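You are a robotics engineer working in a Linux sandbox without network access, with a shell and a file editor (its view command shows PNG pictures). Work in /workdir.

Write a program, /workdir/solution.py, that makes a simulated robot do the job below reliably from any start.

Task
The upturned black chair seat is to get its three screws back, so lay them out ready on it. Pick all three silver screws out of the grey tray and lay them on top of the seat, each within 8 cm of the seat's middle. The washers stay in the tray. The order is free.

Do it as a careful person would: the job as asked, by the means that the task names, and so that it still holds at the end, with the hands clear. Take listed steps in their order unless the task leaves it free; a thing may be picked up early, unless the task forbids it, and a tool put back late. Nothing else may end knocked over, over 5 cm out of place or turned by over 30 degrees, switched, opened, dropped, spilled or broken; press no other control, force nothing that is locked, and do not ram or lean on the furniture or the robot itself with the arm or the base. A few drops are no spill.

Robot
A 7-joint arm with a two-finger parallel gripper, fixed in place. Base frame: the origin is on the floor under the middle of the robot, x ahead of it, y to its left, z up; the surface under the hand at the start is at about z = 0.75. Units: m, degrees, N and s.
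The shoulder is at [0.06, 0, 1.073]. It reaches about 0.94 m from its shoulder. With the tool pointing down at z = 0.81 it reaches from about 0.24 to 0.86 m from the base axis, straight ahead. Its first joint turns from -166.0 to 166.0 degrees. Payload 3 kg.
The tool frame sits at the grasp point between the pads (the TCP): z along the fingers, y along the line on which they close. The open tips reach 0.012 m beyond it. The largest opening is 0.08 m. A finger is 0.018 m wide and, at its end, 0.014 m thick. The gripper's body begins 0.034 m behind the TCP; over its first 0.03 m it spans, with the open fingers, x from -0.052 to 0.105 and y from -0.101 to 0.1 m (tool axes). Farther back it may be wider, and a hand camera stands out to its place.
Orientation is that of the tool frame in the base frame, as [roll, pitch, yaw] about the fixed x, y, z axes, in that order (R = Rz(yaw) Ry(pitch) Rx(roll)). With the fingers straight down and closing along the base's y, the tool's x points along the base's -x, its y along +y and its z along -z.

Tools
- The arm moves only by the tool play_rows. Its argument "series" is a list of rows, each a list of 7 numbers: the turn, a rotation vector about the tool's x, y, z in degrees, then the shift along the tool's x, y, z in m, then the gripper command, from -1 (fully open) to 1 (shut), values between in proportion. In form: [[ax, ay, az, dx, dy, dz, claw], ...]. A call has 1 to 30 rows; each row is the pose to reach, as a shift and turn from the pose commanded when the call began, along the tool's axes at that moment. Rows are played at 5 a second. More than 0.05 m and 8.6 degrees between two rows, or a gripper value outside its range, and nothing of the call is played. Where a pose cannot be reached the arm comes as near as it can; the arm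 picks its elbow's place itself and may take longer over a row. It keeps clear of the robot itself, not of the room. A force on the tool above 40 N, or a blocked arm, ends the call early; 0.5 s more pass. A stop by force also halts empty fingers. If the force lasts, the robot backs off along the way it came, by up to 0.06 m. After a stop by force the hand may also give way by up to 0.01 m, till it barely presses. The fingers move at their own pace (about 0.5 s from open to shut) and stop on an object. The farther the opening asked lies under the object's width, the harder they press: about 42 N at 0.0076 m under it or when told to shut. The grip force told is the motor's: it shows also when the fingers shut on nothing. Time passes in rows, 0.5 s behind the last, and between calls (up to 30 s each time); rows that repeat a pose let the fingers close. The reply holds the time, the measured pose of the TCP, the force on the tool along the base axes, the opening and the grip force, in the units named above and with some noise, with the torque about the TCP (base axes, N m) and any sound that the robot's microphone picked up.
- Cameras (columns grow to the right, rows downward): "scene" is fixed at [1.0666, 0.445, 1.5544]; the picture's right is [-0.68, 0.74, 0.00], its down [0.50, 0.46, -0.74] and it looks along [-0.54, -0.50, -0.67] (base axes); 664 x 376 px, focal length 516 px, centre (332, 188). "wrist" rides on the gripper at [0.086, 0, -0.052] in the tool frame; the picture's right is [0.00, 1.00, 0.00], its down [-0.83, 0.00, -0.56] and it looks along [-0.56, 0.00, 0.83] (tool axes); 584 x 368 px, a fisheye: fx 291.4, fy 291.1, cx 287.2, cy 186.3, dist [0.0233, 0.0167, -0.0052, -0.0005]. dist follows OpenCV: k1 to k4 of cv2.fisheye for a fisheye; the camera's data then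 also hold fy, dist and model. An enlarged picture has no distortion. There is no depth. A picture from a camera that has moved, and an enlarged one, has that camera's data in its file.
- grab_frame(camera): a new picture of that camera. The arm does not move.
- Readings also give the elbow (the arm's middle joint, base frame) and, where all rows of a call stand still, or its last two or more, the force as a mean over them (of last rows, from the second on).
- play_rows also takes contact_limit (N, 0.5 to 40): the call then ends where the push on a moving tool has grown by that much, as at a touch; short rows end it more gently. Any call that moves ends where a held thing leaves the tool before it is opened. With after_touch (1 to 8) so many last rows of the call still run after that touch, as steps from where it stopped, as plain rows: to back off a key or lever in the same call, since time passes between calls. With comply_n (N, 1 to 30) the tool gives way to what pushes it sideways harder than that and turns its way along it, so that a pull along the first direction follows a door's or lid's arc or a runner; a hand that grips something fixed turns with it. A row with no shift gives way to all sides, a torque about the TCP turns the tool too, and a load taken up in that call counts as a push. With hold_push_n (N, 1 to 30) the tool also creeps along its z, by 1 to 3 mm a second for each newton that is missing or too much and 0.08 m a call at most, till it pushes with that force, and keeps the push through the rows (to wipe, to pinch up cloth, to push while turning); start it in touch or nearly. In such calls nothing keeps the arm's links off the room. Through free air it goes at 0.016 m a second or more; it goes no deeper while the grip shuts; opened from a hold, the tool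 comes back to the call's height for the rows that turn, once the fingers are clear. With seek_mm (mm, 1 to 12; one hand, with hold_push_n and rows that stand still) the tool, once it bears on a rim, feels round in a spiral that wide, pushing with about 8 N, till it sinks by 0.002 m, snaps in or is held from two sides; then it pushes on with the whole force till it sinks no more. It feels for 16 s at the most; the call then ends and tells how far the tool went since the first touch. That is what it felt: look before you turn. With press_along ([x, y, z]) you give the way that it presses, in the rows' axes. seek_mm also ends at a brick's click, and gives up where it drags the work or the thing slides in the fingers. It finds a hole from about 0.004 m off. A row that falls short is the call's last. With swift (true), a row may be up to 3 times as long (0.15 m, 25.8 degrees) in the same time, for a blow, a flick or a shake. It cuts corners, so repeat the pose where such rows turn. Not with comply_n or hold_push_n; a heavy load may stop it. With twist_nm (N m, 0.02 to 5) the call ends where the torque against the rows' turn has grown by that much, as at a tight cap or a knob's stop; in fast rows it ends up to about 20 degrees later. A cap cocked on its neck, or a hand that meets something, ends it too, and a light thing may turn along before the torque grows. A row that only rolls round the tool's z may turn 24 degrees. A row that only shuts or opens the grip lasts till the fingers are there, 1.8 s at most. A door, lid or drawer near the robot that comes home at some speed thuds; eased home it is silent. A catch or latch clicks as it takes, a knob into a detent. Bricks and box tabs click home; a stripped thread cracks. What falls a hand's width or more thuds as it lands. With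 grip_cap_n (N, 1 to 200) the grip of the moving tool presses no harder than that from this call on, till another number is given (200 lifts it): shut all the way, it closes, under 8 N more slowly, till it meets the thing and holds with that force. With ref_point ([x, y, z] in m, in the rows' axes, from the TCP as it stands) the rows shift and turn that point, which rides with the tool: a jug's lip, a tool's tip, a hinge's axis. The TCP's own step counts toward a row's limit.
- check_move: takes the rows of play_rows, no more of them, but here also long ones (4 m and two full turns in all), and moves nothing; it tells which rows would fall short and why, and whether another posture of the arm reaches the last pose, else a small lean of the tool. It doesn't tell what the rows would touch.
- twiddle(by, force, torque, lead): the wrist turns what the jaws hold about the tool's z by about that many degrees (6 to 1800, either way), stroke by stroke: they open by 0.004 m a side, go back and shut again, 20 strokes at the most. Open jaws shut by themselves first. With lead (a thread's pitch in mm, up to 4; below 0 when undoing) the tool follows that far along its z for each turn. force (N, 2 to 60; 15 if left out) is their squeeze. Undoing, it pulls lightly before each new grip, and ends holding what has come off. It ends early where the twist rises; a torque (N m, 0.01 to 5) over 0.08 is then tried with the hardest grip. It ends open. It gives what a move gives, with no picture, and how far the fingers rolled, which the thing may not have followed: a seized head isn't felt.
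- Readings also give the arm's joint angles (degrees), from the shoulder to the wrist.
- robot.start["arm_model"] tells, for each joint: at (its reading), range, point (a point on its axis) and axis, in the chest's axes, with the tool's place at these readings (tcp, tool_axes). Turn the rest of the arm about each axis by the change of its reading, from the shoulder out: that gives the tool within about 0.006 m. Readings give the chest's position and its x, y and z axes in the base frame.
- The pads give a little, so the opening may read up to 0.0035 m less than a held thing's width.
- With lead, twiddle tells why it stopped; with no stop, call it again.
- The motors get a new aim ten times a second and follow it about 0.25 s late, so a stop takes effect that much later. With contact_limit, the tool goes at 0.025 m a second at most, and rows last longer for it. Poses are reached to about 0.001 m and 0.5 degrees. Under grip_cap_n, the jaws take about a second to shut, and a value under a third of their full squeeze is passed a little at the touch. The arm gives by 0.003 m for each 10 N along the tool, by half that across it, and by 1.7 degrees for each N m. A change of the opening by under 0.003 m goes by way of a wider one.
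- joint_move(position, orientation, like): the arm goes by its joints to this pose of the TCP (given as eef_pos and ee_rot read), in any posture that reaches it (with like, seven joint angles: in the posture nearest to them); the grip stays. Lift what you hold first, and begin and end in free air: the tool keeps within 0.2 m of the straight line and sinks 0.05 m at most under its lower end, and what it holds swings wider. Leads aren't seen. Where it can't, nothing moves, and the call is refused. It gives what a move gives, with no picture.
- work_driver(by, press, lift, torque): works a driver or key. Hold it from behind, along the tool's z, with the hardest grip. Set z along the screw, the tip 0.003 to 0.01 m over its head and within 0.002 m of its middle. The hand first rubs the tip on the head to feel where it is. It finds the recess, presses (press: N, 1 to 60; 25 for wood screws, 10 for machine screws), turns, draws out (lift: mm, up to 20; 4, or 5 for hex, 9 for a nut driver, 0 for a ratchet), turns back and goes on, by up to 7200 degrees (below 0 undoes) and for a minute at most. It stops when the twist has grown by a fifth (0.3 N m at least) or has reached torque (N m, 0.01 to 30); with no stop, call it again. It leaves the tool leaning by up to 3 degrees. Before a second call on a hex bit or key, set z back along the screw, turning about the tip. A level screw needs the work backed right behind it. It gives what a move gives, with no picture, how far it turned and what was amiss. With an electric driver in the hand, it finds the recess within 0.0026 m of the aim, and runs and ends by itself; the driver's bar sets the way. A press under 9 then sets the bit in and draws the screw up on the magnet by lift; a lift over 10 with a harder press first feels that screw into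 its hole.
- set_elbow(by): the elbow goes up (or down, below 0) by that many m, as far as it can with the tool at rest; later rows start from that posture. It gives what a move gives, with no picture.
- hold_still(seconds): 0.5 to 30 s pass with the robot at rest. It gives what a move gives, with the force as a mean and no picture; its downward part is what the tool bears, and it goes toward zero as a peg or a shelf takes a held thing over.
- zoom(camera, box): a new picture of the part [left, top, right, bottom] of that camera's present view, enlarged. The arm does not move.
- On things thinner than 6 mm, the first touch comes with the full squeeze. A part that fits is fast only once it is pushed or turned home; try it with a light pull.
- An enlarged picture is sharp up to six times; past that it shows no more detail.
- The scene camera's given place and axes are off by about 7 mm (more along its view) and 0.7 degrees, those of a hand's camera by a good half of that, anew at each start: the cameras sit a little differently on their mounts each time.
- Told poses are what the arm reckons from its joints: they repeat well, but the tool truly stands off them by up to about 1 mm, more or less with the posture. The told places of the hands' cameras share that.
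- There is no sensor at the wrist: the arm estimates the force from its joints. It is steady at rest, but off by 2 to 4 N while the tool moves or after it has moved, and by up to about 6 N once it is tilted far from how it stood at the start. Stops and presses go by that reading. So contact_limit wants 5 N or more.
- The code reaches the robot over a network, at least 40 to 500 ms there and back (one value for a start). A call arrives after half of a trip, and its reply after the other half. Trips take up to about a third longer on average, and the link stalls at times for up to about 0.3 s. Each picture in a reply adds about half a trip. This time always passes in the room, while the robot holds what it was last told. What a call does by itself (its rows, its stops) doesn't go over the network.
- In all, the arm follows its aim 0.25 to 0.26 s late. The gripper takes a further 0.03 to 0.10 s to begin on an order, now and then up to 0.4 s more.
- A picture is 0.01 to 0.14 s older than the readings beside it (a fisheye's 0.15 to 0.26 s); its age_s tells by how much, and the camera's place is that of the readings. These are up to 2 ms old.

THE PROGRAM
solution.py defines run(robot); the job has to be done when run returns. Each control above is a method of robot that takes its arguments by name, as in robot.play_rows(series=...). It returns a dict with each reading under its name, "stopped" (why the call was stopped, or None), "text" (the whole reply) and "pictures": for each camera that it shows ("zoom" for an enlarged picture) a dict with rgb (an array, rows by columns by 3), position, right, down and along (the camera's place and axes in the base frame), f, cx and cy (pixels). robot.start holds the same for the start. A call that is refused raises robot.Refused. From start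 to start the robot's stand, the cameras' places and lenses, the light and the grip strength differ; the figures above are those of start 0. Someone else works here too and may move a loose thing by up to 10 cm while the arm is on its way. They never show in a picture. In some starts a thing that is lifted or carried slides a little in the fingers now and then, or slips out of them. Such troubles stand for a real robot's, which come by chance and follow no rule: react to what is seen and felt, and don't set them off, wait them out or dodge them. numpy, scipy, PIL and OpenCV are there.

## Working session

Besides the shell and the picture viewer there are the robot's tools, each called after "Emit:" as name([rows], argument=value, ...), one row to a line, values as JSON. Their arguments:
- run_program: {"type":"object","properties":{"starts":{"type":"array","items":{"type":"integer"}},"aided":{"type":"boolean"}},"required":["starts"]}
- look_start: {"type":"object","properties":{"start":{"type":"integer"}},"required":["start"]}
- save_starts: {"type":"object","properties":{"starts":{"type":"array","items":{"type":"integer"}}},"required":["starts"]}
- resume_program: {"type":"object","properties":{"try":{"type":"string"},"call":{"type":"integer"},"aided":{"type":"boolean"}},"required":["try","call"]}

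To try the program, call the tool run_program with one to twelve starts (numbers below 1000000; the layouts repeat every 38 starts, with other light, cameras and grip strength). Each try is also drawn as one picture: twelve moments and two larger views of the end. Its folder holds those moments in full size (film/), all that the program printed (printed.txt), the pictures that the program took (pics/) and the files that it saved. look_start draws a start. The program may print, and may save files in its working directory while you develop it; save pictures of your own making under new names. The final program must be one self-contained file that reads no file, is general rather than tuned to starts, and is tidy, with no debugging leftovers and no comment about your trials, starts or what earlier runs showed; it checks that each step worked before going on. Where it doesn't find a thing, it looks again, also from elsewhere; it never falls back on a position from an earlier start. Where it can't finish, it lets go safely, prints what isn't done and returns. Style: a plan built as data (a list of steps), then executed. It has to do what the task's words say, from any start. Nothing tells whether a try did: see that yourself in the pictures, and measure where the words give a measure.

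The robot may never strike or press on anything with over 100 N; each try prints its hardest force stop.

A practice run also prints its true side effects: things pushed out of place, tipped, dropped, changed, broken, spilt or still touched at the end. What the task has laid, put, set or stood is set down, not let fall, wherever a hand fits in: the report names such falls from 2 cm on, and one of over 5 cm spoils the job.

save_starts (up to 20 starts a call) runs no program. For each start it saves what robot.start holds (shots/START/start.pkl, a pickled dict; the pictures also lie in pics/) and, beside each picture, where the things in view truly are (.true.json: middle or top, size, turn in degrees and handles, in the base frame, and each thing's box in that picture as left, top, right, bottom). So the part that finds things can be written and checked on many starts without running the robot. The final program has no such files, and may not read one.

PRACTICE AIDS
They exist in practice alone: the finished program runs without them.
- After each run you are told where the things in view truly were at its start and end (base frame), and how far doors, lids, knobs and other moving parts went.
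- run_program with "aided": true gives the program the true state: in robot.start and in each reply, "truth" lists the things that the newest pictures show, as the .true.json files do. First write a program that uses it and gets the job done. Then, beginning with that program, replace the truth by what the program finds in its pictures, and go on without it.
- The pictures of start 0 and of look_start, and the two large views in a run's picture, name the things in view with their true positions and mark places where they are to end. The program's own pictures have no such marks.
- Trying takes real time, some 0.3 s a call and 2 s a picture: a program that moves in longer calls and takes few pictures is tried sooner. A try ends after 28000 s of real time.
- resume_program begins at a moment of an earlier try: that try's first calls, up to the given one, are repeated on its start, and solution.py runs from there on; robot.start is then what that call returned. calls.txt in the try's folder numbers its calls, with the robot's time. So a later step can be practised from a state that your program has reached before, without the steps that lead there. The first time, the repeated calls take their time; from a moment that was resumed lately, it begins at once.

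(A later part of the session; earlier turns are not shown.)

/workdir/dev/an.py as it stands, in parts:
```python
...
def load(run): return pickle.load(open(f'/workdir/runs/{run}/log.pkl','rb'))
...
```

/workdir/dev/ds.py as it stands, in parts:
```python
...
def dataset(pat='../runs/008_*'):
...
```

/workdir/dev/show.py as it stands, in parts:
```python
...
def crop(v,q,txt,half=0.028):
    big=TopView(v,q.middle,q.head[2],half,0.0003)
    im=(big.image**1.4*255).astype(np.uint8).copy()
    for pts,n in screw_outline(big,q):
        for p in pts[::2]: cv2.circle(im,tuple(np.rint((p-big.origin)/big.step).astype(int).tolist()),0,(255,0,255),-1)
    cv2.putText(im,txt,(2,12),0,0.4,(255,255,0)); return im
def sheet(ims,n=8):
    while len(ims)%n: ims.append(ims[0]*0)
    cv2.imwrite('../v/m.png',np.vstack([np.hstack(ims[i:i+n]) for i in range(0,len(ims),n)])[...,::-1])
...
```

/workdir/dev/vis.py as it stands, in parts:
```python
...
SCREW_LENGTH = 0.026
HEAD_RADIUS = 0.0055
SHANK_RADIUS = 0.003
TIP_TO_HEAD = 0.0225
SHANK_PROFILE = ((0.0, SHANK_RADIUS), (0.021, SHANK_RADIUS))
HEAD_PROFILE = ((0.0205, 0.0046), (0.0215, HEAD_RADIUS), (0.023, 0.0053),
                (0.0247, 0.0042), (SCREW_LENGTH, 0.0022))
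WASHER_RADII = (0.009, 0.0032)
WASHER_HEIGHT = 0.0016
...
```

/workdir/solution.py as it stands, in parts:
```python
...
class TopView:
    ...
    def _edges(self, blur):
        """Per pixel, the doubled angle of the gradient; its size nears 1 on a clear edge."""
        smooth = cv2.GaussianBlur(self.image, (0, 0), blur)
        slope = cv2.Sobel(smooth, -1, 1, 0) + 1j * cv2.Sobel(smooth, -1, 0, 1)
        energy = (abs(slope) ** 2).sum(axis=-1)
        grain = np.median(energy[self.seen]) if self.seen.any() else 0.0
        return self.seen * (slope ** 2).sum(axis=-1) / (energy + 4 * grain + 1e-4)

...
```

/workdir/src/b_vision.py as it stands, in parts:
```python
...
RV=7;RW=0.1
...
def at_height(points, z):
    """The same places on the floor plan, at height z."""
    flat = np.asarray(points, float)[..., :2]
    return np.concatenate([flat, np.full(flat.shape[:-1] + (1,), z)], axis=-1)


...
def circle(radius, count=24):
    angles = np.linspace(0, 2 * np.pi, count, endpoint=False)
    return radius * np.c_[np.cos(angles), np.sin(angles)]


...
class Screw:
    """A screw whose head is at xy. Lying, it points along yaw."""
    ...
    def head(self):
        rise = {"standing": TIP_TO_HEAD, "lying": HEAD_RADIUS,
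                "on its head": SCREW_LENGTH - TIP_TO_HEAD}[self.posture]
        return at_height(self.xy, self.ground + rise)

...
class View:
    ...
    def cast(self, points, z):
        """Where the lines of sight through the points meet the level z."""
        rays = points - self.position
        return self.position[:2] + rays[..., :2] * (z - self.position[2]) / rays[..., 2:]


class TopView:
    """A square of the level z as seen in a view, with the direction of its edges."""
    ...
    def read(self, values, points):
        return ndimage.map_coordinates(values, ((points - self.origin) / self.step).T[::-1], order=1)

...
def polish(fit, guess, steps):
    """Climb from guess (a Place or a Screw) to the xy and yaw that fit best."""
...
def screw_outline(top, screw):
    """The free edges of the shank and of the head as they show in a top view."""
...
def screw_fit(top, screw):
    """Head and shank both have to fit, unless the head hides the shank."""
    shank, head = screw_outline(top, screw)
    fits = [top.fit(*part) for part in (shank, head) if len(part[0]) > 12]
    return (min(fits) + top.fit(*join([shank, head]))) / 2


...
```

```bash
cd /workdir && cat src/b_vision.py
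```

```text
# ---------------------------------------------------------------- geometry

RV=7;RW=0.1
UP = np.array([0.0, 0.0, 1.0])


def at_height(points, z):
    """The same places on the floor plan, at height z."""
    flat = np.asarray(points, float)[..., :2]
    return np.concatenate([flat, np.full(flat.shape[:-1] + (1,), z)], axis=-1)


def plan_distance(a, b):
    return np.linalg.norm(np.asarray(a)[..., :2] - np.asarray(b)[..., :2], axis=-1)


def turned(points, yaw):
    c, s = np.cos(np.radians(yaw)), np.sin(np.radians(yaw))
    return np.asarray(points) @ np.array([[c, s], [-s, c]])


def rectangle(half):
    return half * np.array([(1, 1), (-1, 1), (-1, -1), (1, -1)])


def circle(radius, count=24):
    angles = np.linspace(0, 2 * np.pi, count, endpoint=False)
    return radius * np.c_[np.cos(angles), np.sin(angles)]


def hull(points):
    order = cv2.convexHull(np.float32(1000 * points), returnPoints=False)
    return points[order.ravel()]


def outside_by(polygon, points):
    """How far the points lie outside a convex polygon; below zero inside."""
    sides = np.roll(polygon, -1, axis=0) - polygon
    normals = np.c_[sides[:, 1], -sides[:, 0]] / np.linalg.norm(sides, axis=1)[:, None]
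    normals *= np.sign(normals[0] @ (polygon[0] - polygon.mean(axis=0)))
    return (np.asarray(points)[..., :2] @ normals.T - (normals * polygon).sum(axis=1)).max(axis=-1)


def edge_samples(polygon, spacing):
    """Evenly spaced points round a polygon, and the doubled angle of the normal at each."""
    corners = np.append(polygon @ [1, 1j], polygon[0] @ [1, 1j])
    sides = np.diff(corners)
    run = np.r_[0, np.cumsum(abs(sides))]
    marks = np.arange(spacing / 2, run[-1], spacing)
    side = np.searchsorted(run, marks) - 1
    way = sides[side] / abs(sides[side])
    points = corners[side] + way * (marks - run[side])
    return np.c_[points.real, points.imag], -way ** 2


@dataclass(frozen=True)
class Place:
    """Where a thing is on the floor plan, and how well its outline matched there."""
    xy: np.ndarray
    yaw: float = 0.0
    score: float = 0.0

    def put(self, outline):
        return self.xy + turned(outline, self.yaw)


@dataclass(frozen=True)
class Screw:
    """A screw whose head is at xy. Lying, it points along yaw."""
    xy: np.ndarray
    yaw: float
    posture: str
    ground: float
    score: float = 0.0

    @property
    def head(self):
        rise = {"standing": TIP_TO_HEAD, "lying": HEAD_RADIUS,
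                "on its head": SCREW_LENGTH - TIP_TO_HEAD}[self.posture]
        return at_height(self.xy, self.ground + rise)

    @property
    def axis(self):
        """The way from the head to the tip."""
        if self.posture != "lying":
            return -UP if self.posture == "standing" else UP
        dip = (HEAD_RADIUS - SHANK_RADIUS) / TIP_TO_HEAD
        return at_height(turned([np.sqrt(1 - dip ** 2), 0], self.yaw), -dip)

    @property
    def tip(self):
        return self.head + TIP_TO_HEAD * self.axis

    @property
    def middle(self):
        return self.tip - SCREW_LENGTH / 2 * self.axis

    def surface(self, profile):
        """Rings of points on the shank or the head."""
        axis = self.axis
        across = at_height(turned([0, 1], self.yaw), 0)
        ring = circle(1.0) @ np.array([across, np.cross(axis, across)])
        return np.vstack([self.tip - along * axis + radius * ring for along, radius in profile])


# ---------------------------------------------------------------- pictures

@dataclass(frozen=True)
class View:
    """A picture with its camera: the rows of axes are right, down and along."""
    rgb: np.ndarray
    position: np.ndarray
    axes: np.ndarray
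    focal: np.ndarray
    centre: np.ndarray
    fisheye: object

    @classmethod
    def of(cls, picture):
        return cls(np.asarray(picture["rgb"], np.uint8), np.array(picture["position"], float),
                   np.array([picture["right"], picture["down"], picture["along"]], float),
                   np.array([picture["f"], picture.get("fy", picture["f"])]),
                   np.array([picture["cx"], picture["cy"]]),
                   picture["dist"] if picture.get("model") == "fisheye" else None)

    def remounted(self, error):
        """The view with the camera shifted and turned along its own axes."""
        return replace(self, position=self.position + error[:3] @ self.axes,
                       axes=Rotation.from_rotvec(error[3:]).as_matrix() @ self.axes)

    def pixels(self, points):
        local = (points - self.position) @ self.axes.T
        flat = local[..., :2] / np.maximum(local[..., 2:], 1e-3)
        if self.fisheye is not None:
            radius = np.maximum(np.linalg.norm(flat, axis=-1, keepdims=True), 1e-9)
            angle = np.arctan(radius)
            flat = flat / radius * angle * np.polyval([*self.fisheye[::-1], 1], angle ** 2)
        return self.centre + self.focal * flat

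    def cast(self, points, z):
        """Where the lines of sight through the points meet the level z."""
        rays = points - self.position
        return self.position[:2] + rays[..., :2] * (z - self.position[2]) / rays[..., 2:]


class TopView:
    """A square of the level z as seen in a view, with the direction of its edges."""

    def __init__(self, view, centre, z, half, step, blur=1.0):
        self.view, self.z, self.step = view, z, step
        self.origin = np.asarray(centre)[:2] - half
        ticks = np.arange(round(2 * half / step) + 1) * step
        self.grid = self.origin + np.stack(np.meshgrid(ticks, ticks), axis=-1)
        pixels = np.float32(view.pixels(at_height(self.grid, z)) - 0.5)
        self.seen = ((pixels > 0) & (pixels < np.array(view.rgb.shape[1::-1]) - 1)).all(axis=-1)
        light = np.sqrt(np.float32(view.rgb) / 255)
        shrink = view.focal[0] * step / np.linalg.norm(at_height(centre, z) - view.position)
        if shrink > 1:
            light = cv2.GaussianBlur(light, (0, 0), shrink / 2)
        self.image = cv2.remap(light, pixels, None, cv2.INTER_LINEAR, borderMode=cv2.BORDER_REPLICATE)
        self.edges = self._edges(blur)

    def _edges(self, blur):
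        """Per pixel, the doubled angle of the gradient; its size nears 1 on a clear edge."""
        smooth = cv2.GaussianBlur(self.image, (0, 0), blur)
        slope = cv2.Sobel(smooth, -1, 1, 0) + 1j * cv2.Sobel(smooth, -1, 0, 1)
        energy = (abs(slope) ** 2).sum(axis=-1)
        grain = np.median(energy[self.seen]) if self.seen.any() else 0.0
        rival = cv2.dilate(energy, cv2.getStructuringElement(cv2.MORPH_ELLIPSE, (RV, RV)))
        return self.seen * (slope ** 2).sum(axis=-1) / (energy + RW * rival + 4 * grain + 1e-4)

    def read(self, values, points):
        return ndimage.map_coordinates(values, ((points - self.origin) / self.step).T[::-1], order=1)

    def fit(self, points, normals):
        """How well an outline agrees with the edges, from -1 to 1."""
        return float((self.read(self.edges, points) * normals.conj()).real.mean())

    def fit_everywhere(self, offsets, normals):
        """The same for the outline put about each pixel in turn."""
        cells = np.rint(offsets / self.step).astype(int)
        reach = abs(cells).max()
        kernel = np.zeros((2 * reach + 1,) * 2, complex)
        np.add.at(kernel, (cells[:, 1] + reach, cells[:, 0] + reach), normals / len(normals))
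        return sum(cv2.filter2D(np.float32(part(self.edges)), -1, np.float32(part(kernel)),
                                borderType=cv2.BORDER_CONSTANT) for part in (np.real, np.imag))

    def peaks(self, scores, least, apart, most):
        """Row and column of the best local maxima."""
        summit = scores == ndimage.maximum_filter(scores, round(2 * apart / self.step) + 1)
        cells = np.argwhere(summit & (scores > least))
        return sorted(map(tuple, cells), key=lambda cell: -scores[cell])[:most]


def polish(fit, guess, steps):
    """Climb from guess (a Place or a Screw) to the xy and yaw that fit best."""
    def moved(change):
        return replace(guess, xy=guess.xy + change[:2] * steps[0], yaw=guess.yaw + change[2] * steps[1])

    best = optimize.minimize(
        lambda change: -fit(moved(change)), np.zeros(3), method="Nelder-Mead",
        options={"initial_simplex": np.vstack([np.zeros(3), np.eye(3)]),
                 "xatol": 0.15, "fatol": 0.005, "maxfev": 60})
    return replace(moved(best.x), score=-best.fun)


def join(samples):
    return tuple(np.concatenate(part) for part in zip(*samples))


def locate(top, parts, yaws):
    """The best place for a thing whose parts, of equal weight, are (level polygons, height)."""
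    def outline(place):
        samples = [join(edge_samples(top.view.cast(at_height(place.put(polygon), z), top.z), top.step)
                        for polygon in polygons) for polygons, z in parts]
        share = np.mean([len(points) for points, _ in samples])
        return join((points, normals * share / len(points)) for points, normals in samples)

    centre = top.grid.mean(axis=(0, 1))
    best = Place(centre, score=-1.0)
    for yaw in yaws:
        points, normals = outline(Place(centre, yaw))
        scores = top.fit_everywhere(points - centre, normals)
        cell = np.unravel_index(scores.argmax(), scores.shape)
        if scores[cell] > best.score:
            best = Place(top.grid[cell], yaw, scores[cell])
    return polish(lambda place: top.fit(*outline(place)), best, (top.step, 1.5))


def find_seat(view, near, within):
    top = TopView(view, near, SEAT_Z, within + 0.3, 0.005, blur=1.2)
    tapes = [tape + circle(TAPE_RADIUS) for tape in SEAT_TAPES]
    return locate(top, [([SEAT_OUTLINE], SEAT_Z), (tapes, SEAT_Z)], range(-180, 180, 3))


def find_tray(view, near, within, step):
    top = TopView(view, near, TRAY_RIM_Z, within + 0.1, step)
    parts = [([rectangle(TRAY_RIM)], TRAY_RIM_Z), ([rectangle(TRAY_MOUTH)], TRAY_RIM_Z - 0.004)]
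    return locate(top, parts, range(-90, 90, 3))


def screw_outline(top, screw):
    """The free edges of the shank and of the head as they show in a top view."""
    shank, head = (hull(top.view.cast(screw.surface(profile), top.z))
                   for profile in (SHANK_PROFILE, HEAD_PROFILE))
    parts = []
    for own, other in ((shank, head), (head, shank)):
        points, normals = edge_samples(own, 0.0007)
        free = outside_by(other, points) > 0.0004
        parts.append((points[free], normals[free]))
    return parts


def screw_fit(top, screw):
    """Head and shank both have to fit, unless the head hides the shank."""
    shank, head = screw_outline(top, screw)
    fits = [top.fit(*part) for part in (shank, head) if len(part[0]) > 12]
    return (min(fits) + top.fit(*join([shank, head]))) / 2


def screw_guesses(top, like, on_ground):
    """Rough places of screws in the posture of like."""
    lying = like.posture == "lying"
    yaws = range(0, 360, 10) if lying else [0]
    maps = []
    for yaw in yaws:
        shank, head = screw_outline(top, replace(like, yaw=yaw))
        scores = [top.fit_everywhere(points - like.xy, normals)
                  for points, normals in ([head, shank] if lying else [head])]
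        maps.append(np.min(scores, axis=0))
    best, scores = np.argmax(maps, axis=0), np.max(maps, axis=0) * on_ground(top.grid)
    return [replace(like, xy=top.grid[cell], yaw=yaws[best[cell]])
            for cell in top.peaks(scores, 0.3, 0.004, 8)]


def find_screws(view, centre, half, ground, on_ground):
    """Every fair match of a screw on one level, rivals for the same picture part included."""
    found = []
    for posture in ("standing", "lying", "on its head"):
        like = Screw(np.asarray(centre)[:2], 0.0, posture, ground)
        top = TopView(view, centre, like.head[2], half, 0.0005)
        for guess in screw_guesses(top, like, on_ground):
            found.append(polish(lambda screw: screw_fit(top, screw), guess, (0.0005, 4.0)))
    return found


def find_washers(view, tray):
    top = TopView(view, tray.xy, TRAY_FLOOR_Z + WASHER_HEIGHT, 0.09, 0.0005)
    scores = top.fit_everywhere(*join(edge_samples(circle(radius, 48), 0.0007) for radius in WASHER_RADII))
    scores *= outside_by(tray.put(rectangle(TRAY_FLOOR)), top.grid) < 0
    return [Place(top.grid[cell], score=scores[cell]) for cell in top.peaks(scores, 0.3, 0.008, 8)]


def levels(view, tray, seat):
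    """Each level that a screw can rest on, with a test of where the view shows it."""
    def off(polygon, z, points, ground):
        return outside_by(polygon, view.cast(at_height(points, ground + 0.005), max(z, ground + 0.005)))

    cushion, rim, floor, mouth = seat.put(hull(SEAT_OUTLINE)), *(
        tray.put(rectangle(half)) for half in (TRAY_RIM, TRAY_FLOOR, TRAY_MOUTH))
    return [
        (SEAT_Z, lambda points: outside_by(cushion, points) < 0),
        (TRAY_FLOOR_Z, lambda points: outside_by(floor, points) < 0),
        (TRAY_RIM_Z - 0.002, lambda points: (outside_by(rim, points) < 0) & (outside_by(mouth, points) > 0)),
        (TABLE_Z, lambda points: (off(cushion, SEAT_Z, points, TABLE_Z) > 0) & (outside_by(cushion, points) > -0.01)
         & (off(rim, TRAY_RIM_Z, points, TABLE_Z) > 0) & (outside_by(rim, points) > -0.005))]
```

```bash
cd /workdir && cat src/c_arm.py
```

```text
# ---------------------------------------------------------------- arm and cameras

class Pose(namedtuple("Pose", "position yaw pitch")):
    """Fingers down. At yaw 0 the camera is on the robot's side; pitch lifts that side."""

    @property
    def axes(self):
        return Rotation.from_euler("ZY", [self.yaw, 180 + self.pitch], degrees=True).as_matrix()

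    def at(self, z):
        return self._replace(position=at_height(self.position, z))

    def raised(self, by):
        return self.at(self.position[2] + by)


class Arm:
    def __init__(self, robot):
        self.robot = robot
        self.opening = FULL_OPENING
        self.holding = False
        self.pose = Pose(None, 0.0, 0.0)
        self._note(robot.start)

    def _note(self, reply):
        self.width = reply["width"]
        self.axes = Rotation.from_euler("xyz", reply["ee_rot"], degrees=True).as_matrix()
        yaw = np.degrees(np.arctan2(-self.axes[0, 1], self.axes[1, 1]))
        yaw += 360 * round((self.pose.yaw - yaw) / 360)
        self.pose = Pose(np.array(reply["eef_pos"]), yaw, np.degrees(np.arcsin(self.axes[2, 0])))

    def _row(self, pose):
        turn = Rotation.from_matrix(self.axes.T @ pose.axes).as_rotvec(degrees=True)
        shift = self.axes.T @ (pose.position - self.pose.position)
        return [float(value) for value in (*turn, *shift, 1 - 2 * self.opening / FULL_OPENING)]

    def _between(self, waypoints, stride):
        poses = []
        for a, b in zip([self.pose, *waypoints], waypoints):
            turn = np.hypot(b.yaw - a.yaw, b.pitch - a.pitch)
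            count = int(max(np.linalg.norm(b.position - a.position) / stride, turn / 7.5)) + 1
            poses += [Pose(*(p + (q - p) * (i + 1) / count for p, q in zip(a, b))) for i in range(count)]
        return poses

    def follow(self, waypoints, stride=0.035, rest=1, **limits):
        """Go straight from pose to pose. Tells whether something stopped the arm."""
        poses = self._between(waypoints, stride) + [waypoints[-1]] * rest
        for first in range(0, len(poses), 20):
            part = poses[first:first + 20]
            reply = self.robot.play_rows(series=[self._row(pose) for pose in part], **limits)
            self.pose = part[len(part) // 2]
            self._note(reply)
            if self.holding and self.width < SHANK_RADIUS:
                self.holding = False
                raise Slipped("the screw slipped out of the fingers")
            if reply["stopped"]:
                return True
        return False

    def move(self, *waypoints, stride=0.035):
        """A move through free air that has to arrive."""
        goal = waypoints[-1]
        for _ in range(2):
            if self.follow(waypoints, stride):
                if self.holding:
                    self.follow([self.pose], rest=3)
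                raise Setback("the arm was stopped on its way")
            if np.linalg.norm(self.pose.position - goal.position) < 0.004:
                return
            waypoints = [goal]
        raise Setback("the arm fell short of its goal")

    def travel(self, goal, stride=0.035):
        """Up, across and down, clear of the seat and the tray."""
        way = [goal.at(max(goal.position[2], TRAVEL_Z)), goal]
        if self.pose.position[2] < TRAVEL_Z - 0.005:
            way.insert(0, self.pose.at(TRAVEL_Z))
        self.move(*way, stride=stride)

    def feel_down(self, goal):
        """Sink slowly to goal or to the first touch; tells whether it touched."""
        return self.follow([goal], stride=0.003, contact_limit=TOUCH_FORCE)

    def set_opening(self, opening):
        self.holding, self.opening = False, opening
        self.follow([self.pose], rest=2)

    def shut(self):
        self.opening = 0.0
        self.follow([self.pose], rest=5, grip_cap_n=GRIP_FORCE)

    def reaches(self, *poses):
        steps = self._between(poses, stride=0.3)
        steps = steps[::-1][::len(steps) // 25 + 1][::-1]
        return "fall short" not in self.robot.check_move(series=[self._row(pose) for pose in steps])["text"]


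class Eyes:
    """The two cameras, with corrections for how they sit on their mounts."""

    def __init__(self, robot):
        self.robot = robot
        self.wrist_shift = np.zeros(3)
        self.wrist_error = np.zeros(6)
        self.scene_shift = np.zeros(3)

    def scene(self):
        view = View.of(self.robot.grab_frame(camera="scene")["pictures"]["scene"])
        return replace(view, position=view.position + self.scene_shift)

    def wrist(self):
        return self.corrected(View.of(self.robot.grab_frame(camera="wrist")["pictures"]["wrist"]))

    def wrist_enlarged(self, share, top):
        """A square from the middle columns; its size and top edge are shares of the height."""
        rows, columns = np.shape(self.robot.start["pictures"]["wrist"]["rgb"])[:2]
        box = [(columns - share * rows) / 2, top * rows, (columns + share * rows) / 2, (top + share) * rows]
        reply = self.robot.zoom(camera="wrist", box=[round(edge) for edge in box])
        return self.corrected(View.of(reply["pictures"]["zoom"]))

    def corrected(self, view):
        return replace(view, position=view.position + self.wrist_shift).remounted(self.wrist_error)

    def calibrate(self, shots, centre):
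        """Fit the wrist camera's corrections to shots of the table: (view, TCP, tool axes)."""
        links = np.vstack([np.c_[axes, -np.eye(3)] for _, _, axes in shots])
        levers = np.concatenate([view.position - tcp for view, tcp, _ in shots])
        shift = np.linalg.lstsq(links, levers, rcond=None)[0][3:] * [1, 1, 0]
        views = [replace(view, position=view.position + shift) for view, _, _ in shots]
        matches = table_matches(views, centre)

        def misfits(error):
            fixed = [view.remounted(error) for view in views]
            gaps = [np.subtract(*(fixed[i].cast(fixed[i].position + rays @ fixed[i].axes, TABLE_Z)
                                  for i, rays in pair)).ravel() for pair in matches]
            return np.r_[np.concatenate(gaps) / 0.0003, error[:3] / 0.005, error[3:] / 0.007]

        error = np.zeros(6)
        for tolerance in (16, 4, 1):
            error = optimize.least_squares(misfits, error, loss="cauchy", f_scale=tolerance, x_scale=0.003).x
        if (abs(misfits(error)) < 2).sum() < 120 or abs(error).max() > 0.04:
            raise Setback("the wrist camera's pictures of the table do not agree")
        self.wrist_shift, self.wrist_error = shift, error


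def table_matches(views, centre):
    """For each pair of views, the lines of sight (camera axes) to table marks that both show."""
    sift = cv2.SIFT_create(contrastThreshold=0.02)
    marks = []
    for view in views:
        top = TopView(view, centre, TABLE_Z, 0.2, 0.001)
        grey = np.uint8(255 * top.image.mean(axis=-1))
        keys, looks = sift.detectAndCompute(grey, np.uint8(top.seen))
        if len(keys) < 20:
            raise Setback("too few marks on the table to check the wrist camera")
        marks.append((at_height(top.origin + top.step * np.array([key.pt for key in keys]), TABLE_Z), looks))
    matches = []
    for i, j in combinations(range(len(views)), 2):
        pairs = cv2.BFMatcher(crossCheck=True).match(marks[i][1], marks[j][1])
        a = marks[i][0][[pair.queryIdx for pair in pairs]]
        b = marks[j][0][[pair.trainIdx for pair in pairs]]
        close = plan_distance(a, b) < 0.035
        matches.append([(k, (points[close] - views[k].position) @ views[k].axes.T)
                        for k, points in ((i, a), (j, b))])
    return matches


# ---------------------------------------------------------------- grasps

Grasp = namedtuple("Grasp", "pose opening screw end_to_end cost")


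def bearing(point):
    return np.degrees(np.arctan2(point[1], point[0]))


def hand_points(pose, opening):
    """Points on the underside of the hand: of the fingers with the gap between them, and of the body."""
    span = opening / 2 + FINGER_THICKNESS
    across = (-FINGER_HALF_WIDTH, 0, FINGER_HALF_WIDTH)
    fingers = [*product(across, np.linspace(-span, span, 13), (TIP_REACH, -0.005)),
               *product(across, (-span - 0.012, span + 0.012), (-0.02,))]
    body = list(product(np.linspace(*BODY_X, 6), np.linspace(*BODY_Y, 7), BODY_Z))
    axes = pose.axes
    return [pose.position + np.array(part) @ axes.T for part in (fingers, body)]


def room_from_screws(points, screws):
    room = np.inf
    for screw in screws:
        spine = np.linspace(screw.head, screw.tip, 6)
        radii = np.r_[HEAD_RADIUS, [SHANK_RADIUS] * 5]
        aside = plan_distance(points[:, None], spine) - radii
        room = min(room, np.maximum(aside, points[:, 2:] - spine[:, 2] - radii).min())
    return room


def room_from_furniture(points, ground, tray, seat):
    """The least gap between the points and what rises above the ground."""
    walls = np.maximum(outside_by(tray.put(rectangle(TRAY_RIM)), points),
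                       -outside_by(tray.put(rectangle(TRAY_FLOOR)), points))
    cushion = outside_by(seat.put(hull(SEAT_OUTLINE)), points) - 0.012
    return min((np.maximum(aside, points[:, 2] - top).min()
                for aside, top in ((walls, TRAY_RIM_Z), (cushion, SEAT_Z)) if top > ground), default=np.inf)


def grasp_choices(screw):
    """Ways to take the screw, each with a cost for how far it is from the plain way."""
    ahead = bearing(screw.xy)
    lying = screw.posture == "lying"
    for twist, pitch in product(range(0, 360, 15), (0, -15, 20, 35)):
        yaw = (screw.yaw + twist - ahead + 90) % 360 + ahead - 90
        askew = abs((twist + 90) % 180 - 90) if lying else 0
        end_to_end = askew >= 75
        if yaw > ahead + 195 or (askew > 45 and not end_to_end) or (pitch and end_to_end):
            continue
        if end_to_end:
            point, size, askew = screw.middle, SCREW_LENGTH, 120 - askew
        else:
            point, size = screw.head, 2 * HEAD_RADIUS + askew * 0.0001
        axes = Pose(None, yaw, pitch).axes
        for spare, along in product((0.013, 0.009, 0.006), (0, -0.0025, 0.0025, -0.005, 0.005)):
            if lying:
                lowest = FINGER_HALF_WIDTH * abs(axes[2, 0]) - TIP_REACH * axes[2, 2]
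                inside = along - 0.0001 * pitch
                depth = (point[2] - screw.ground - lowest - 0.001 - inside * axes[2, 0]) / axes[2, 2]
            else:
                point, inside, depth = at_height(screw.xy, screw.ground + TIP_TO_HEAD), along, 0.002
            if depth > TIP_REACH - 0.001:
                continue
            pose = Pose(point - axes @ [inside, 0, depth], yaw, pitch)
            cost = (askew / 10 + abs(pitch) / 6 + abs(along) * 500 + (0.013 - spare) * 200
                    + abs(yaw - ahead / 2) / 90)
            yield Grasp(pose, size + spare, screw, end_to_end, cost)


def ranked_grasps(screws, bystanders, washers, tray, seat):
    """The grasps on any of the screws that have room, best first."""
    ranked = []
    for screw in screws:
        others = [other for other in [*screws, *bystanders] if other is not screw]
        for grasp in grasp_choices(screw):
            fingers, body = hand_points(grasp.pose, grasp.opening)
            room = min(room_from_screws(fingers, others),
                       room_from_furniture(fingers, screw.ground, tray, seat),
                       room_from_furniture(body, 0.0, tray, seat) - 0.003)
            if room < 0:
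                continue
            low = fingers[fingers[:, 2] < TRAY_FLOOR_Z + 0.004]
            brushed = sum((plan_distance(low, washer.xy) < WASHER_RADII[0] + 0.001).any() for washer in washers)
            cost = grasp.cost + 1200 * max(0.005 - room, 0) + 3 * brushed
            ranked.append(grasp._replace(cost=cost + 10 * plan_distance(screw.xy, [0, 0])))
    return sorted(ranked, key=lambda grasp: grasp.cost)
```

```bash
cd /workdir && cat dev/harness.py dev/ds.py dev/show.py dev/prof.py dev/scatter.py
```

```text
# ---- practice harness (never part of the final program)
import pickle as _pickle, zlib as _zlib, time as _time
class _Spy:
    def __init__(s, robot):
        s._r=robot; s.start=robot.start; s.Refused=robot.Refused; s.log=[('start',{},robot.start)]; s.hook=None
    def __getattr__(s,name):
        f=getattr(s._r,name)
        def call(**k):
            r=s.hook(s,name,k) if s.hook else None
            if r is None: r=f(**k)
            s.log.append((name,k,r)); return r
        return call
_run=run
def run(robot):
    spy=_Spy(robot); spy.hook=globals().get('_hook'); t=_time.time()
    try: globals().get('_main',_run)(spy)
    finally: _pickle.dump(spy.log,open('log.pkl','wb'))
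import pickle,glob,time,sys
import vis
from vis import *
def dataset(pat='../runs/008_*'):
    for run in sorted(glob.glob(pat)):
        D=pickle.load(open(run+'/data.pkl','rb'))
        k=[d[0] for d in D].index('survey')
        allT=[t for d in D[k:] for t in d[3] if t['name']=='screw']
        for i,(tag,v,p,T,seat,tray) in enumerate(D):
            T=[t for t in T if t['name']=='screw'] if i<k else allT
            u={}
            for t in T: u[tuple(np.round(np.array(t['centre'])/0.003))]=t
            yield run[-2:],i,tag,View(**v),p,list(u.values()),Place(seat[:2]),Place(tray[:2])
def feats(view,q):
    top=TopView(view,q.xy,q.head[2],0.04,0.0005)
    parts=[hull(view.cast(q.surface(p),top.z)) for p in (SHANK_PROFILE,HEAD_PROFILE)]
    d=[outside_by(h,top.grid) for h in parts]; D=np.minimum(*d)
    ring=top.image[(D>0.001)&(D<0.006)]; g=top.image.mean(2)
    bg=np.median(ring.mean(1))
    head=g[d[1]<-0.0007]; ins=top.image[D<-0.0007]; sh=g[(d[0]<-0.0007)&(d[1]>0)]
    hr=np.median(head)/bg; sr=np.median(sh)/bg if len(sh)>10 else hr
    m=ins.mean(0)
    return hr,sr,np.ptp(np.percentile(head,[4,96]))/head.mean(),(m[0]-m[1])/m.mean(),(m[1]-m[2])/m.mean(),bg
if __name__=='__main__':
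    vis.RV=int(sys.argv[1]); vis.RW=float(sys.argv[2])
    R=[]
    for run,i,tag,v,p,T,seat,tray in dataset():
        if tag!='look': continue
        f=[]
        for z,m in levels(v,tray,seat):
            if m(p+np.stack(np.meshgrid(*[np.linspace(-0.08,0.08,17)]*2),-1)).any(): f+=find_screws(v,p,0.09,z,m)
        hit={}
        for q in sorted(f,key=lambda q:-q.score):
            e=[np.linalg.norm(q.middle-t['centre']) for t in T]; j=int(np.argmin(e))
            ok=e[j]<0.005 and (q.posture=='lying')==(45<T[j]['tilt']<135) and j not in hit and (q.posture!='on its head')
            if ok: hit[j]=1
            if ok or q.score>0.3: R.append((run,i,ok,q.posture,q.ground,q.score,e[j],q.middle-T[j]['centre'],feats(v,q),dict(vars(q))))
        for j,t in enumerate(T):
            if j not in hit and abs(np.array(t['centre'][:2])-p).max()<0.06: print('miss',run,i,t['centre'],t['tilt'])
    pickle.dump(R,open(f'R_{sys.argv[1]}_{sys.argv[2]}.pkl','wb'))
    tp=np.array([r[5] for r in R if r[2]]); fp=np.array([r[5] for r in R if not r[2] and r[6]>0.015])
    print(sys.argv[1:],len(tp),'true',np.sort(tp)[:14].round(2),np.median(tp).round(2),'false',np.sort(fp)[::-1][[0,1,2,5,10,20,40,80]].round(2))
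from ds import *
def crop(v,q,txt,half=0.028):
    big=TopView(v,q.middle,q.head[2],half,0.0003)
    im=(big.image**1.4*255).astype(np.uint8).copy()
    for pts,n in screw_outline(big,q):
        for p in pts[::2]: cv2.circle(im,tuple(np.rint((p-big.origin)/big.step).astype(int).tolist()),0,(255,0,255),-1)
    cv2.putText(im,txt,(2,12),0,0.4,(255,255,0)); return im
def sheet(ims,n=8):
    while len(ims)%n: ims.append(ims[0]*0)
    cv2.imwrite('../v/m.png',np.vstack([np.hstack(ims[i:i+n]) for i in range(0,len(ims),n)])[...,::-1])
if __name__=='__main__':
    R=pickle.load(open(sys.argv[1],'rb'))
    V={(d[0],d[1]):d[3] for d in dataset()}
    tp=sorted([r for r in R if r[2]],key=lambda r:r[5])[:13]; fp=sorted([r for r in R if not r[2] and r[6]>0.015],key=lambda r:-r[5])[:48:3]
    ims=[crop(V[r[:2]],Screw(**r[9]),f'{r[0]}/{r[1]} {r[3][:2]} {r[5]:.2f}') for r in tp]
    for k,c in ((('42',5),(0.627,0.3)),(('44',9),(0.483,0.319)),(('46',9),(0.419,0.262))): ims.append(crop(V[k],Screw(np.array(c),0,'on its head',0.762),'miss'))
    ims+=[crop(V[r[:2]],Screw(**r[9]),f'F {r[0]}/{r[1]} {r[3][:2]} {r[5]:.2f}') for r in fp]
    sheet(ims)
from ds import *
R=pickle.load(open('R_7_0.0.pkl','rb'))
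V={(d[0],d[1]):d[3] for d in dataset()}
tp=[r for r in R if r[2]]
# average of rectified lying screws, seen nearly from above, in the screw's own frame
acc=[]
for r in tp:
    q=Screw(**r[9]); v=V[r[:2]]
    ray=q.middle-v.position; ray/=np.linalg.norm(ray)
    if q.posture!='lying' or abs(ray@q.axis)>0.12 or r[4]==0.75: continue
    side=np.cross(ray,q.axis); side/=np.linalg.norm(side)
    S,T=np.meshgrid(np.arange(-0.004,0.030,0.0001),np.arange(-0.008,0.008,0.0001))
    P=q.tip-S[...,None]*q.axis+T[...,None]*side
    im=cv2.remap(v.rgb,np.float32(v.pixels(P)-0.5),None,cv2.INTER_CUBIC); im=(255*(im/255)**0.6).astype(np.uint8)
    for s in (0,0.02,0.026): im[::4,int((s+0.004)/0.0001)]=(255,0,0)
    for t in (-0.0055,-0.003,0.003,0.0055): im[int((t+0.008)/0.0001),::4]=(255,0,0)
    acc.append(im)
print(len(acc))
acc=acc[:8]
while len(acc)%4: acc.append(acc[0]*0)
cv2.imwrite('../v/m.png',np.vstack([np.hstack(acc[i:i+4]) for i in range(0,len(acc),4)])[...,::-1])
for post in ('standing','lying'):
    E=np.array([r[7] for r in tp if r[3]==post]); print(post,len(E),(E.mean(0)*1000).round(2),(E.std(0)*1000).round(2))

def _main(robot):
    rng=np.random.default_rng(_zlib.crc32(robot.start['pictures']['wrist']['rgb'].tobytes()))
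    arm=Arm(robot); eyes=Eyes(robot)
    T=robot.start['truth']
    seat=np.array([t for t in T if t['name']=='chair seat centre'][0]['top'])+[-0.015,0.015,0]
    tray=seat+[-0.328,0.318,0]
    shots=[]
    for yaw,pitch,d in ((-40,0,0.02),(50,0,0.02),(0,25,0.04)):
        arm.travel(Pose(at_height(tray[:2]+[d,0],0.94),yaw,pitch)); shots.append((eyes.wrist(),arm.pose.position,arm.axes))
    eyes.calibrate(shots,tray[:2]+[0.08,0])
    data=[]
    def look(p,g,yaw):
        pitch=20 if np.hypot(*p[:2])<0.7 else 0
        arm.travel(Pose(at_height(p[:2]+turned([0.04 if pitch else -0.01,0],yaw),g+(0.128 if pitch else 0.12)),yaw,pitch))
        v=eyes.wrist_enlarged(0.8,0); data.append(('look',dict(vars(v)),p[:2],robot.log[-1][2]['truth'],seat,tray)); return robot.log[-1][2]['truth']
    look(tray,0.762,0)
    places=[tray[:2]+rng.uniform(-1,1,2)*[0.06,0.045], tray[:2]+rng.uniform(-1,1,2)*[0.04,0.03]+[0.02,-0.12],
            tray[:2]+rng.uniform(-1,1,2)*[0.04,0.03]+[0.15,0.05], seat[:2]+rng.uniform(-1,1,2)*[0.04,0.03]+[-0.15,0.14], tray[:2]+rng.uniform(-1,1,2)*[0.02,0.02]]
    pick=rng.choice(5,3,replace=False)
    sc=sorted(t['centre'] for t in T if t['name']=='screw')
    for s,k in zip(sc,sorted(pick,key=lambda k:k in(0,4))):
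        arm.opening=0.024; g=Pose(at_height(s,0.7865),0,0)
        arm.travel(g.raised(0.045)); v=eyes.wrist_enlarged(0.5,0.3); data.append(('hover',dict(vars(v)),np.array(s[:2]),robot.log[-1][2]['truth'],seat,tray))
        arm.move(g); arm.shut()
        arm.travel(Pose(at_height(places[k],0.89),rng.uniform(-40,90),rng.uniform(-15,15))); arm.set_opening(0.08)
    eyes.scene(); T=robot.log[-1][2]['truth']
    arm.travel(Pose(np.array([0.48,0.15,1.1]),0,10)); v=eyes.wrist(); T=T+robot.log[-1][2]['truth']; data.append(('survey',dict(vars(v)),seat[:2],T,seat,tray))
    seen=[]
    for t in T:
        c=np.array(t.get('centre',[0,0,0]))
        if t['name']!='screw' or any(np.linalg.norm(c-q)<0.004 for q in seen) or c[2]<0.7: continue
        seen.append(c); print(np.round(c-tray,3),t['tilt'])
        g=0.83 if c[2]>0.82 else 0.762
        for yaw in (0,60): look(c[:2]+rng.uniform(-0.04,0.04,2),g,yaw)
    _pickle.dump(data,open('data.pkl','wb'))
```

View /workdir/start0/pics/000_scene.png

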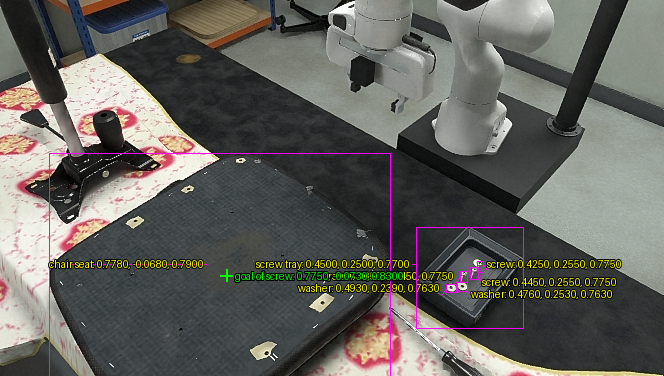

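```bash
cd /workdir/dev && nproc && free -g && python - <<'E'
from ds import *
ims=[]
for run,i,tag,v,p,T,seat,tray in dataset():
    if tag=='look' and run in ('41','43','45') and i in (0,5,7,9):
        im=cv2.resize(v.rgb,(380,380),interpolation=cv2.INTER_AREA); cv2.putText(im,f'{run}/{i}',(2,14),0,0.5,(255,255,0)); ims.append(im)
print(len(ims))
while len(ims)%4: ims.append(ims[0]*0)
cv2.imwrite('../v/m.png',np.vstack([np.hstack(ims[i:i+4]) for i in range(0,len(ims),4)])[...,::-1])
E
```

```text
2
               total        used        free      shared  buff/cache   available
Mem:               3           0           3           0           0           3
Swap:              0           0           0
12
```

View /workdir/v/m.png

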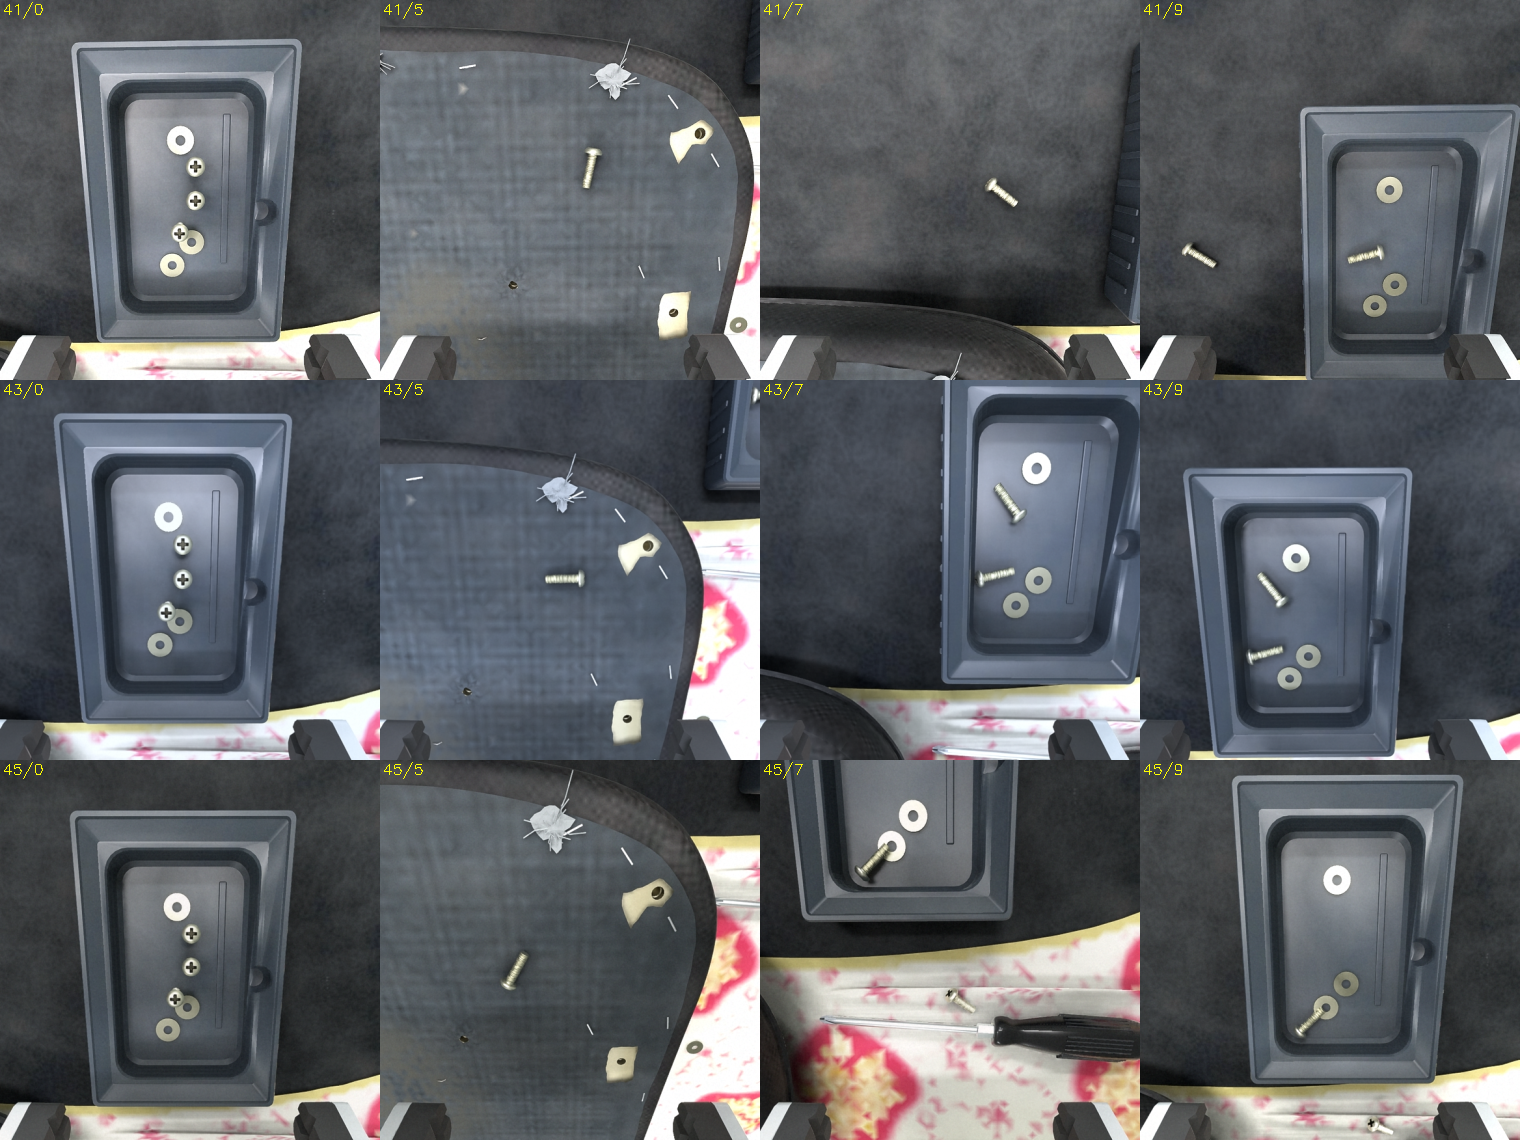

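```bash
cd /workdir && python - <<'E'
import re
s=open('src/b_vision.py').read()
s=s.replace("RV=7;RW=0.1\n","")
s=s.replace("""        rival = cv2.dilate(energy, cv2.getStructuringElement(cv2.MORPH_ELLIPSE, (RV, RV)))
""","").replace("(energy + RW * rival + 4 * grain + 1e-4)","(energy + 4 * grain + 1e-4)")
open('src/b_vision.py','w').write(s)
E
cat src/a_head.py src/b_vision.py > dev/vis.py
cd dev && cat > fitprof.py <<'E'
from ds import *
R=pickle.load(open('R_7_0.0.pkl','rb'))
V={(d[0],d[1]):d[3] for d in dataset()}
tp=[r for r in R if r[2] and r[3]=='lying' and r[4]>0.755]
print(len(tp))
def score(par,blur):
    sr,u,a,b,tr,L=par
    vis.SHANK_PROFILE=((0.0,sr),(u,sr))
    vis.HEAD_PROFILE=((u,0.0047),(a,0.0055),(b,0.0053),((b+L)/2+0.0003,(0.0053+tr)/2+0.0003),(L,tr))
    out=[];E=[]
    for r in tp:
        q=Screw(**r[9]); key=(r[0],r[1],id(r),blur)
        if key not in C: C[key]=TopView(V[r[:2]],q.xy,q.head[2],0.04,0.0005,blur)
        top=C[key]
        p=polish(lambda s:screw_fit(top,s),q,(0.0005,4.0)); p=polish(lambda s:screw_fit(top,s),p,(0.0005,4.0)); out.append(p.score); E.append(p.middle-q.middle+r[7])
    return np.mean(out),np.sort(out)[:4].round(2),(np.std(E,0)*1000).round(2)
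C={}
base=[0.0028,0.0217,0.0225,0.0235,0.003,0.026]
for blur in (1.0,1.4,1.8): print(blur,score(base,blur))
for k,ds_ in enumerate([(-0.0003,0.0003),(-0.0007,0.0005),(-0.0005,0.0005),(-0.0005,0.0007),(-0.001,0.001),(-0.0006,0.0006)]):
    for d in ds_:
        p=list(base); p[k]+=d; print(k,d,score(p,1.4))
E
time python fitprof.py
```

```text
42
1.0 (np.float64(0.7126582104503913), array([0.5 , 0.51, 0.52, 0.54]), array([0.78, 0.9 , 0.39]))
1.4 (np.float64(0.718387493262295), array([0.53, 0.53, 0.54, 0.55]), array([0.79, 0.84, 0.39]))
1.8 (np.float64(0.7050499637419909), array([0.47, 0.48, 0.5 , 0.51]), array([0.83, 0.91, 0.39]))
0 -0.0003 (np.float64(0.7232135712985077), array([0.54, 0.55, 0.56, 0.56]), array([0.77, 0.82, 0.39]))
0 0.0003 (np.float64(0.695581456281196), array([0.49, 0.49, 0.51, 0.51]), array([0.79, 0.85, 0.39]))
1 -0.0007 (np.float64(0.666220396262196), array([0.46, 0.51, 0.53, 0.55]), array([0.85, 0.84, 0.39]))
1 0.0005 (np.float64(0.6904674713583682), array([0.47, 0.48, 0.5 , 0.51]), array([0.81, 1.04, 0.39]))
2 -0.0005 (np.float64(0.7031752237121407), array([0.52, 0.53, 0.54, 0.55]), array([0.78, 0.81, 0.39]))
2 0.0005 (np.float64(0.7147857302913193), array([0.49, 0.52, 0.54, 0.54]), array([0.8 , 0.85, 0.39]))
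3 -0.0005 (np.float64(0.7084280930363589), array([0.53, 0.53, 0.53, 0.53]), array([0.8 , 0.86, 0.39]))
3 0.0007 (np.float64(0.7121859123384372), array([0.51, 0.53, 0.54, 0.54]), array([0.79, 0.87, 0.39]))
4 -0.001 (np.float64(0.7256918903122963), array([0.47, 0.51, 0.53, 0.54]), array([0.83, 0.85, 0.39]))
4 0.001 (np.float64(0.6834956950438523), array([0.51, 0.52, 0.53, 0.53]), array([0.76, 0.92, 0.39]))
5 -0.0006 (np.float64(0.7314834017182124), array([0.51, 0.51, 0.52, 0.53]), array([0.85, 0.82, 0.39]))
5 0.0006 (np.float64(0.6661523957556875), array([0.51, 0.52, 0.53, 0.54]), array([0.77, 1.02, 0.39]))
real	0m19.783s
user	0m19.772s
sys	0m0.204s
```

```bash
cd /workdir && python - <<'E'
s=open('src/a_head.py').read()
s=s.replace("""TIP_TO_HEAD = 0.0225
SHANK_PROFILE = ((0.0, SHANK_RADIUS), (0.021, SHANK_RADIUS))
HEAD_PROFILE = ((0.0205, 0.0046), (0.0215, HEAD_RADIUS), (0.023, 0.0053),
                (0.0247, 0.0042), (SCREW_LENGTH, 0.0022))
""","""TIP_TO_HEAD = 0.023
SHANK_PROFILE = ((0.0, 0.0027), (0.0216, 0.0027))
HEAD_PROFILE = ((0.0216, 0.0047), (0.0225, 0.0055), (0.0234, 0.0053), (0.0248, 0.0042), (0.0257, 0.0025))
""")
open('src/a_head.py','w').write(s)
s=open('src/b_vision.py').read()
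s=s.replace("top = TopView(view, centre, like.head[2], half, 0.0005)","top = TopView(view, centre, like.head[2], half, 0.0005, blur=1.3)")
open('src/b_vision.py','w').write(s)
E
cat src/a_head.py src/b_vision.py > dev/vis.py
cd dev && python - <<'E'
s=open('ds.py').read()
s=s.replace("    vis.RV=int(sys.argv[1]); vis.RW=float(sys.argv[2])\n","").replace("f'R_{sys.argv[1]}_{sys.argv[2]}.pkl'","'R.pkl'")
s=s.replace("    return hr,sr,np.ptp","""    c=q.tip-(SCREW_LENGTH-0.0005)*q.axis
    h=[]
    for r in (0.0018,0.0024,0.003):
        ring=circle(r,32); val=top.read(g,view.cast(c+at_height(ring,0),top.z)); h.append(np.fft.rfft(val)[4]/val.sum())
    cross=abs(np.mean(h))
    nsh=len(screw_outline(top,q)[0][0])
    return cross,nsh,hr,sr,np.ptp""")
open('ds.py','w').write(s)
E
time python ds.py; python - <<'E'
import pickle,numpy as np
R=pickle.load(open('/workdir/dev/R.pkl','rb'))
np.set_printoptions(precision=2,suppress=True,linewidth=150)
for post in ('standing','lying','on its head'):
    for ok in (True,False):
        S=[r for r in R if r[3]==post and r[2]==ok and (ok or r[6]>0.015) and (ok or r[5]>0.4)]
        if not S: continue
        F=np.array([(r[5],)+r[8] for r in S]); print(post,ok,len(S),'score cross nsh hr sr ptp rg gb bg'); print(np.percentile(F,[0,10,50,90,100],axis=0))
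print(sorted(set(round(t['tilt']) for f in __import__('glob').glob('/workdir/runs/008*/data.pkl') for d in pickle.load(open(f,'rb')) for t in d[3] if t['name']=='screw')))
E
```

```text
miss 42 5 [0.627, 0.3, 0.762] 132
miss 42 6 [0.627, 0.3, 0.762] 132
miss 44 9 [0.484, 0.319, 0.767] 84
miss 44 10 [0.484, 0.319, 0.767] 84
miss 46 9 [0.419, 0.262, 0.766] 83
miss 46 10 [0.419, 0.262, 0.766] 83
miss 46 12 [0.419, 0.262, 0.766] 83
[] 83 true [0.38 0.38 0.4  0.42 0.43 0.45 0.45 0.48 0.49 0.5  0.5  0.51 0.52 0.54] 0.79 false [0.75 0.73 0.72 0.69 0.67 0.66 0.62 0.54]
standing True 28 score cross nsh hr sr ptp rg gb bg
[[ 0.63  0.08  0.    1.15  1.15  0.62 -0.02  0.01  0.5 ]
 [ 0.77  0.11  0.    1.18  1.18  0.67 -0.01  0.02  0.54]
 [ 0.94  0.15  0.    1.33  1.33  0.71  0.    0.05  0.61]
 [ 0.96  0.17  8.    1.44  1.44  0.81  0.02  0.06  0.7 ]
 [ 0.97  0.18  9.    1.48  1.48  0.88  0.02  0.07  0.74]]
standing False 96 score cross nsh hr sr ptp rg gb bg
[[ 0.4   0.    0.    0.59  0.59  0.02 -0.07 -0.1   0.46]
 [ 0.41  0.    0.    1.02  1.    0.14 -0.03 -0.03  0.53]
 [ 0.53  0.02 11.    1.28  1.3   0.35 -0.    0.03  0.63]
 [ 0.67  0.02 15.    1.43  1.49  0.5   0.02  0.08  0.77]
 [ 0.75  0.05 27.    1.62  1.6   0.76  0.06  0.11  0.84]]
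lying True 55 score cross nsh hr sr ptp rg gb bg
[[ 0.38  0.   58.    0.75  0.9   0.18 -0.02  0.02  0.46]
 [ 0.45  0.01 64.    0.89  0.97  0.31 -0.02  0.03  0.51]
 [ 0.72  0.01 67.    1.32  1.41  0.51  0.01  0.06  0.6 ]
 [ 0.87  0.02 68.    1.54  1.6   0.8   0.03  0.09  0.82]
 [ 0.91  0.08 69.    1.69  1.8   1.22  0.05  0.11  0.91]]
lying False 149 score cross nsh hr sr ptp rg gb bg
[[ 0.4   0.   54.    0.59  0.51  0.01 -0.07 -0.1   0.32]
 [ 0.41  0.   62.    0.7   0.69  0.05 -0.05 -0.07  0.52]
 [ 0.43  0.01 67.    1.11  1.01  0.22 -0.02 -0.02  0.59]
 [ 0.47  0.02 68.    1.45  1.51  0.47  0.03  0.05  0.76]
 [ 0.58  0.05 69.    1.63  2.06  1.09  0.35  0.12  0.85]]
on its head False 67 score cross nsh hr sr ptp rg gb bg
[[ 0.4   0.    0.    0.89  0.88  0.03 -0.06 -0.06  0.53]
 [ 0.41  0.    0.    1.11  1.12  0.13 -0.02 -0.01  0.55]
 [ 0.54  0.01  7.    1.25  1.26  0.32 -0.    0.01  0.7 ]
 [ 0.63  0.02 18.8   1.38  1.38  0.42  0.02  0.06  0.81]
 [ 0.64  0.03 34.    1.56  1.59  0.58  0.03  0.08  0.85]]
[0, 68, 81, 83, 84, 86, 107, 132]
real	2m30.299s
user	2m28.327s
sys	0m2.519s
```

```bash
cd /workdir/dev && python - <<'E'
from show import *
R=pickle.load(open('R.pkl','rb'))
V={(d[0],d[1]):d[3] for d in dataset()}
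tp=sorted([r for r in R if r[2]],key=lambda r:r[5])[:16]; fp=sorted([r for r in R if not r[2] and r[6]>0.015 and r[3]=='lying'],key=lambda r:-r[5])[:32:2]
fh=sorted([r for r in R if not r[2] and r[6]>0.015 and r[3]=='on its head' and r[8][1]>20],key=lambda r:-r[5])[:8]
ims=[crop(V[r[:2]],Screw(**r[9]),f'{r[0]}/{r[1]} {r[3][:2]} {r[5]:.2f} {r[4]}') for r in tp]
ims+=[crop(V[r[:2]],Screw(**r[9]),f'F {r[0]}/{r[1]} {r[3][:2]} {r[5]:.2f} {r[4]:.3f}') for r in fp+fh]
sheet(ims)
E
```

```text
(no output)
```

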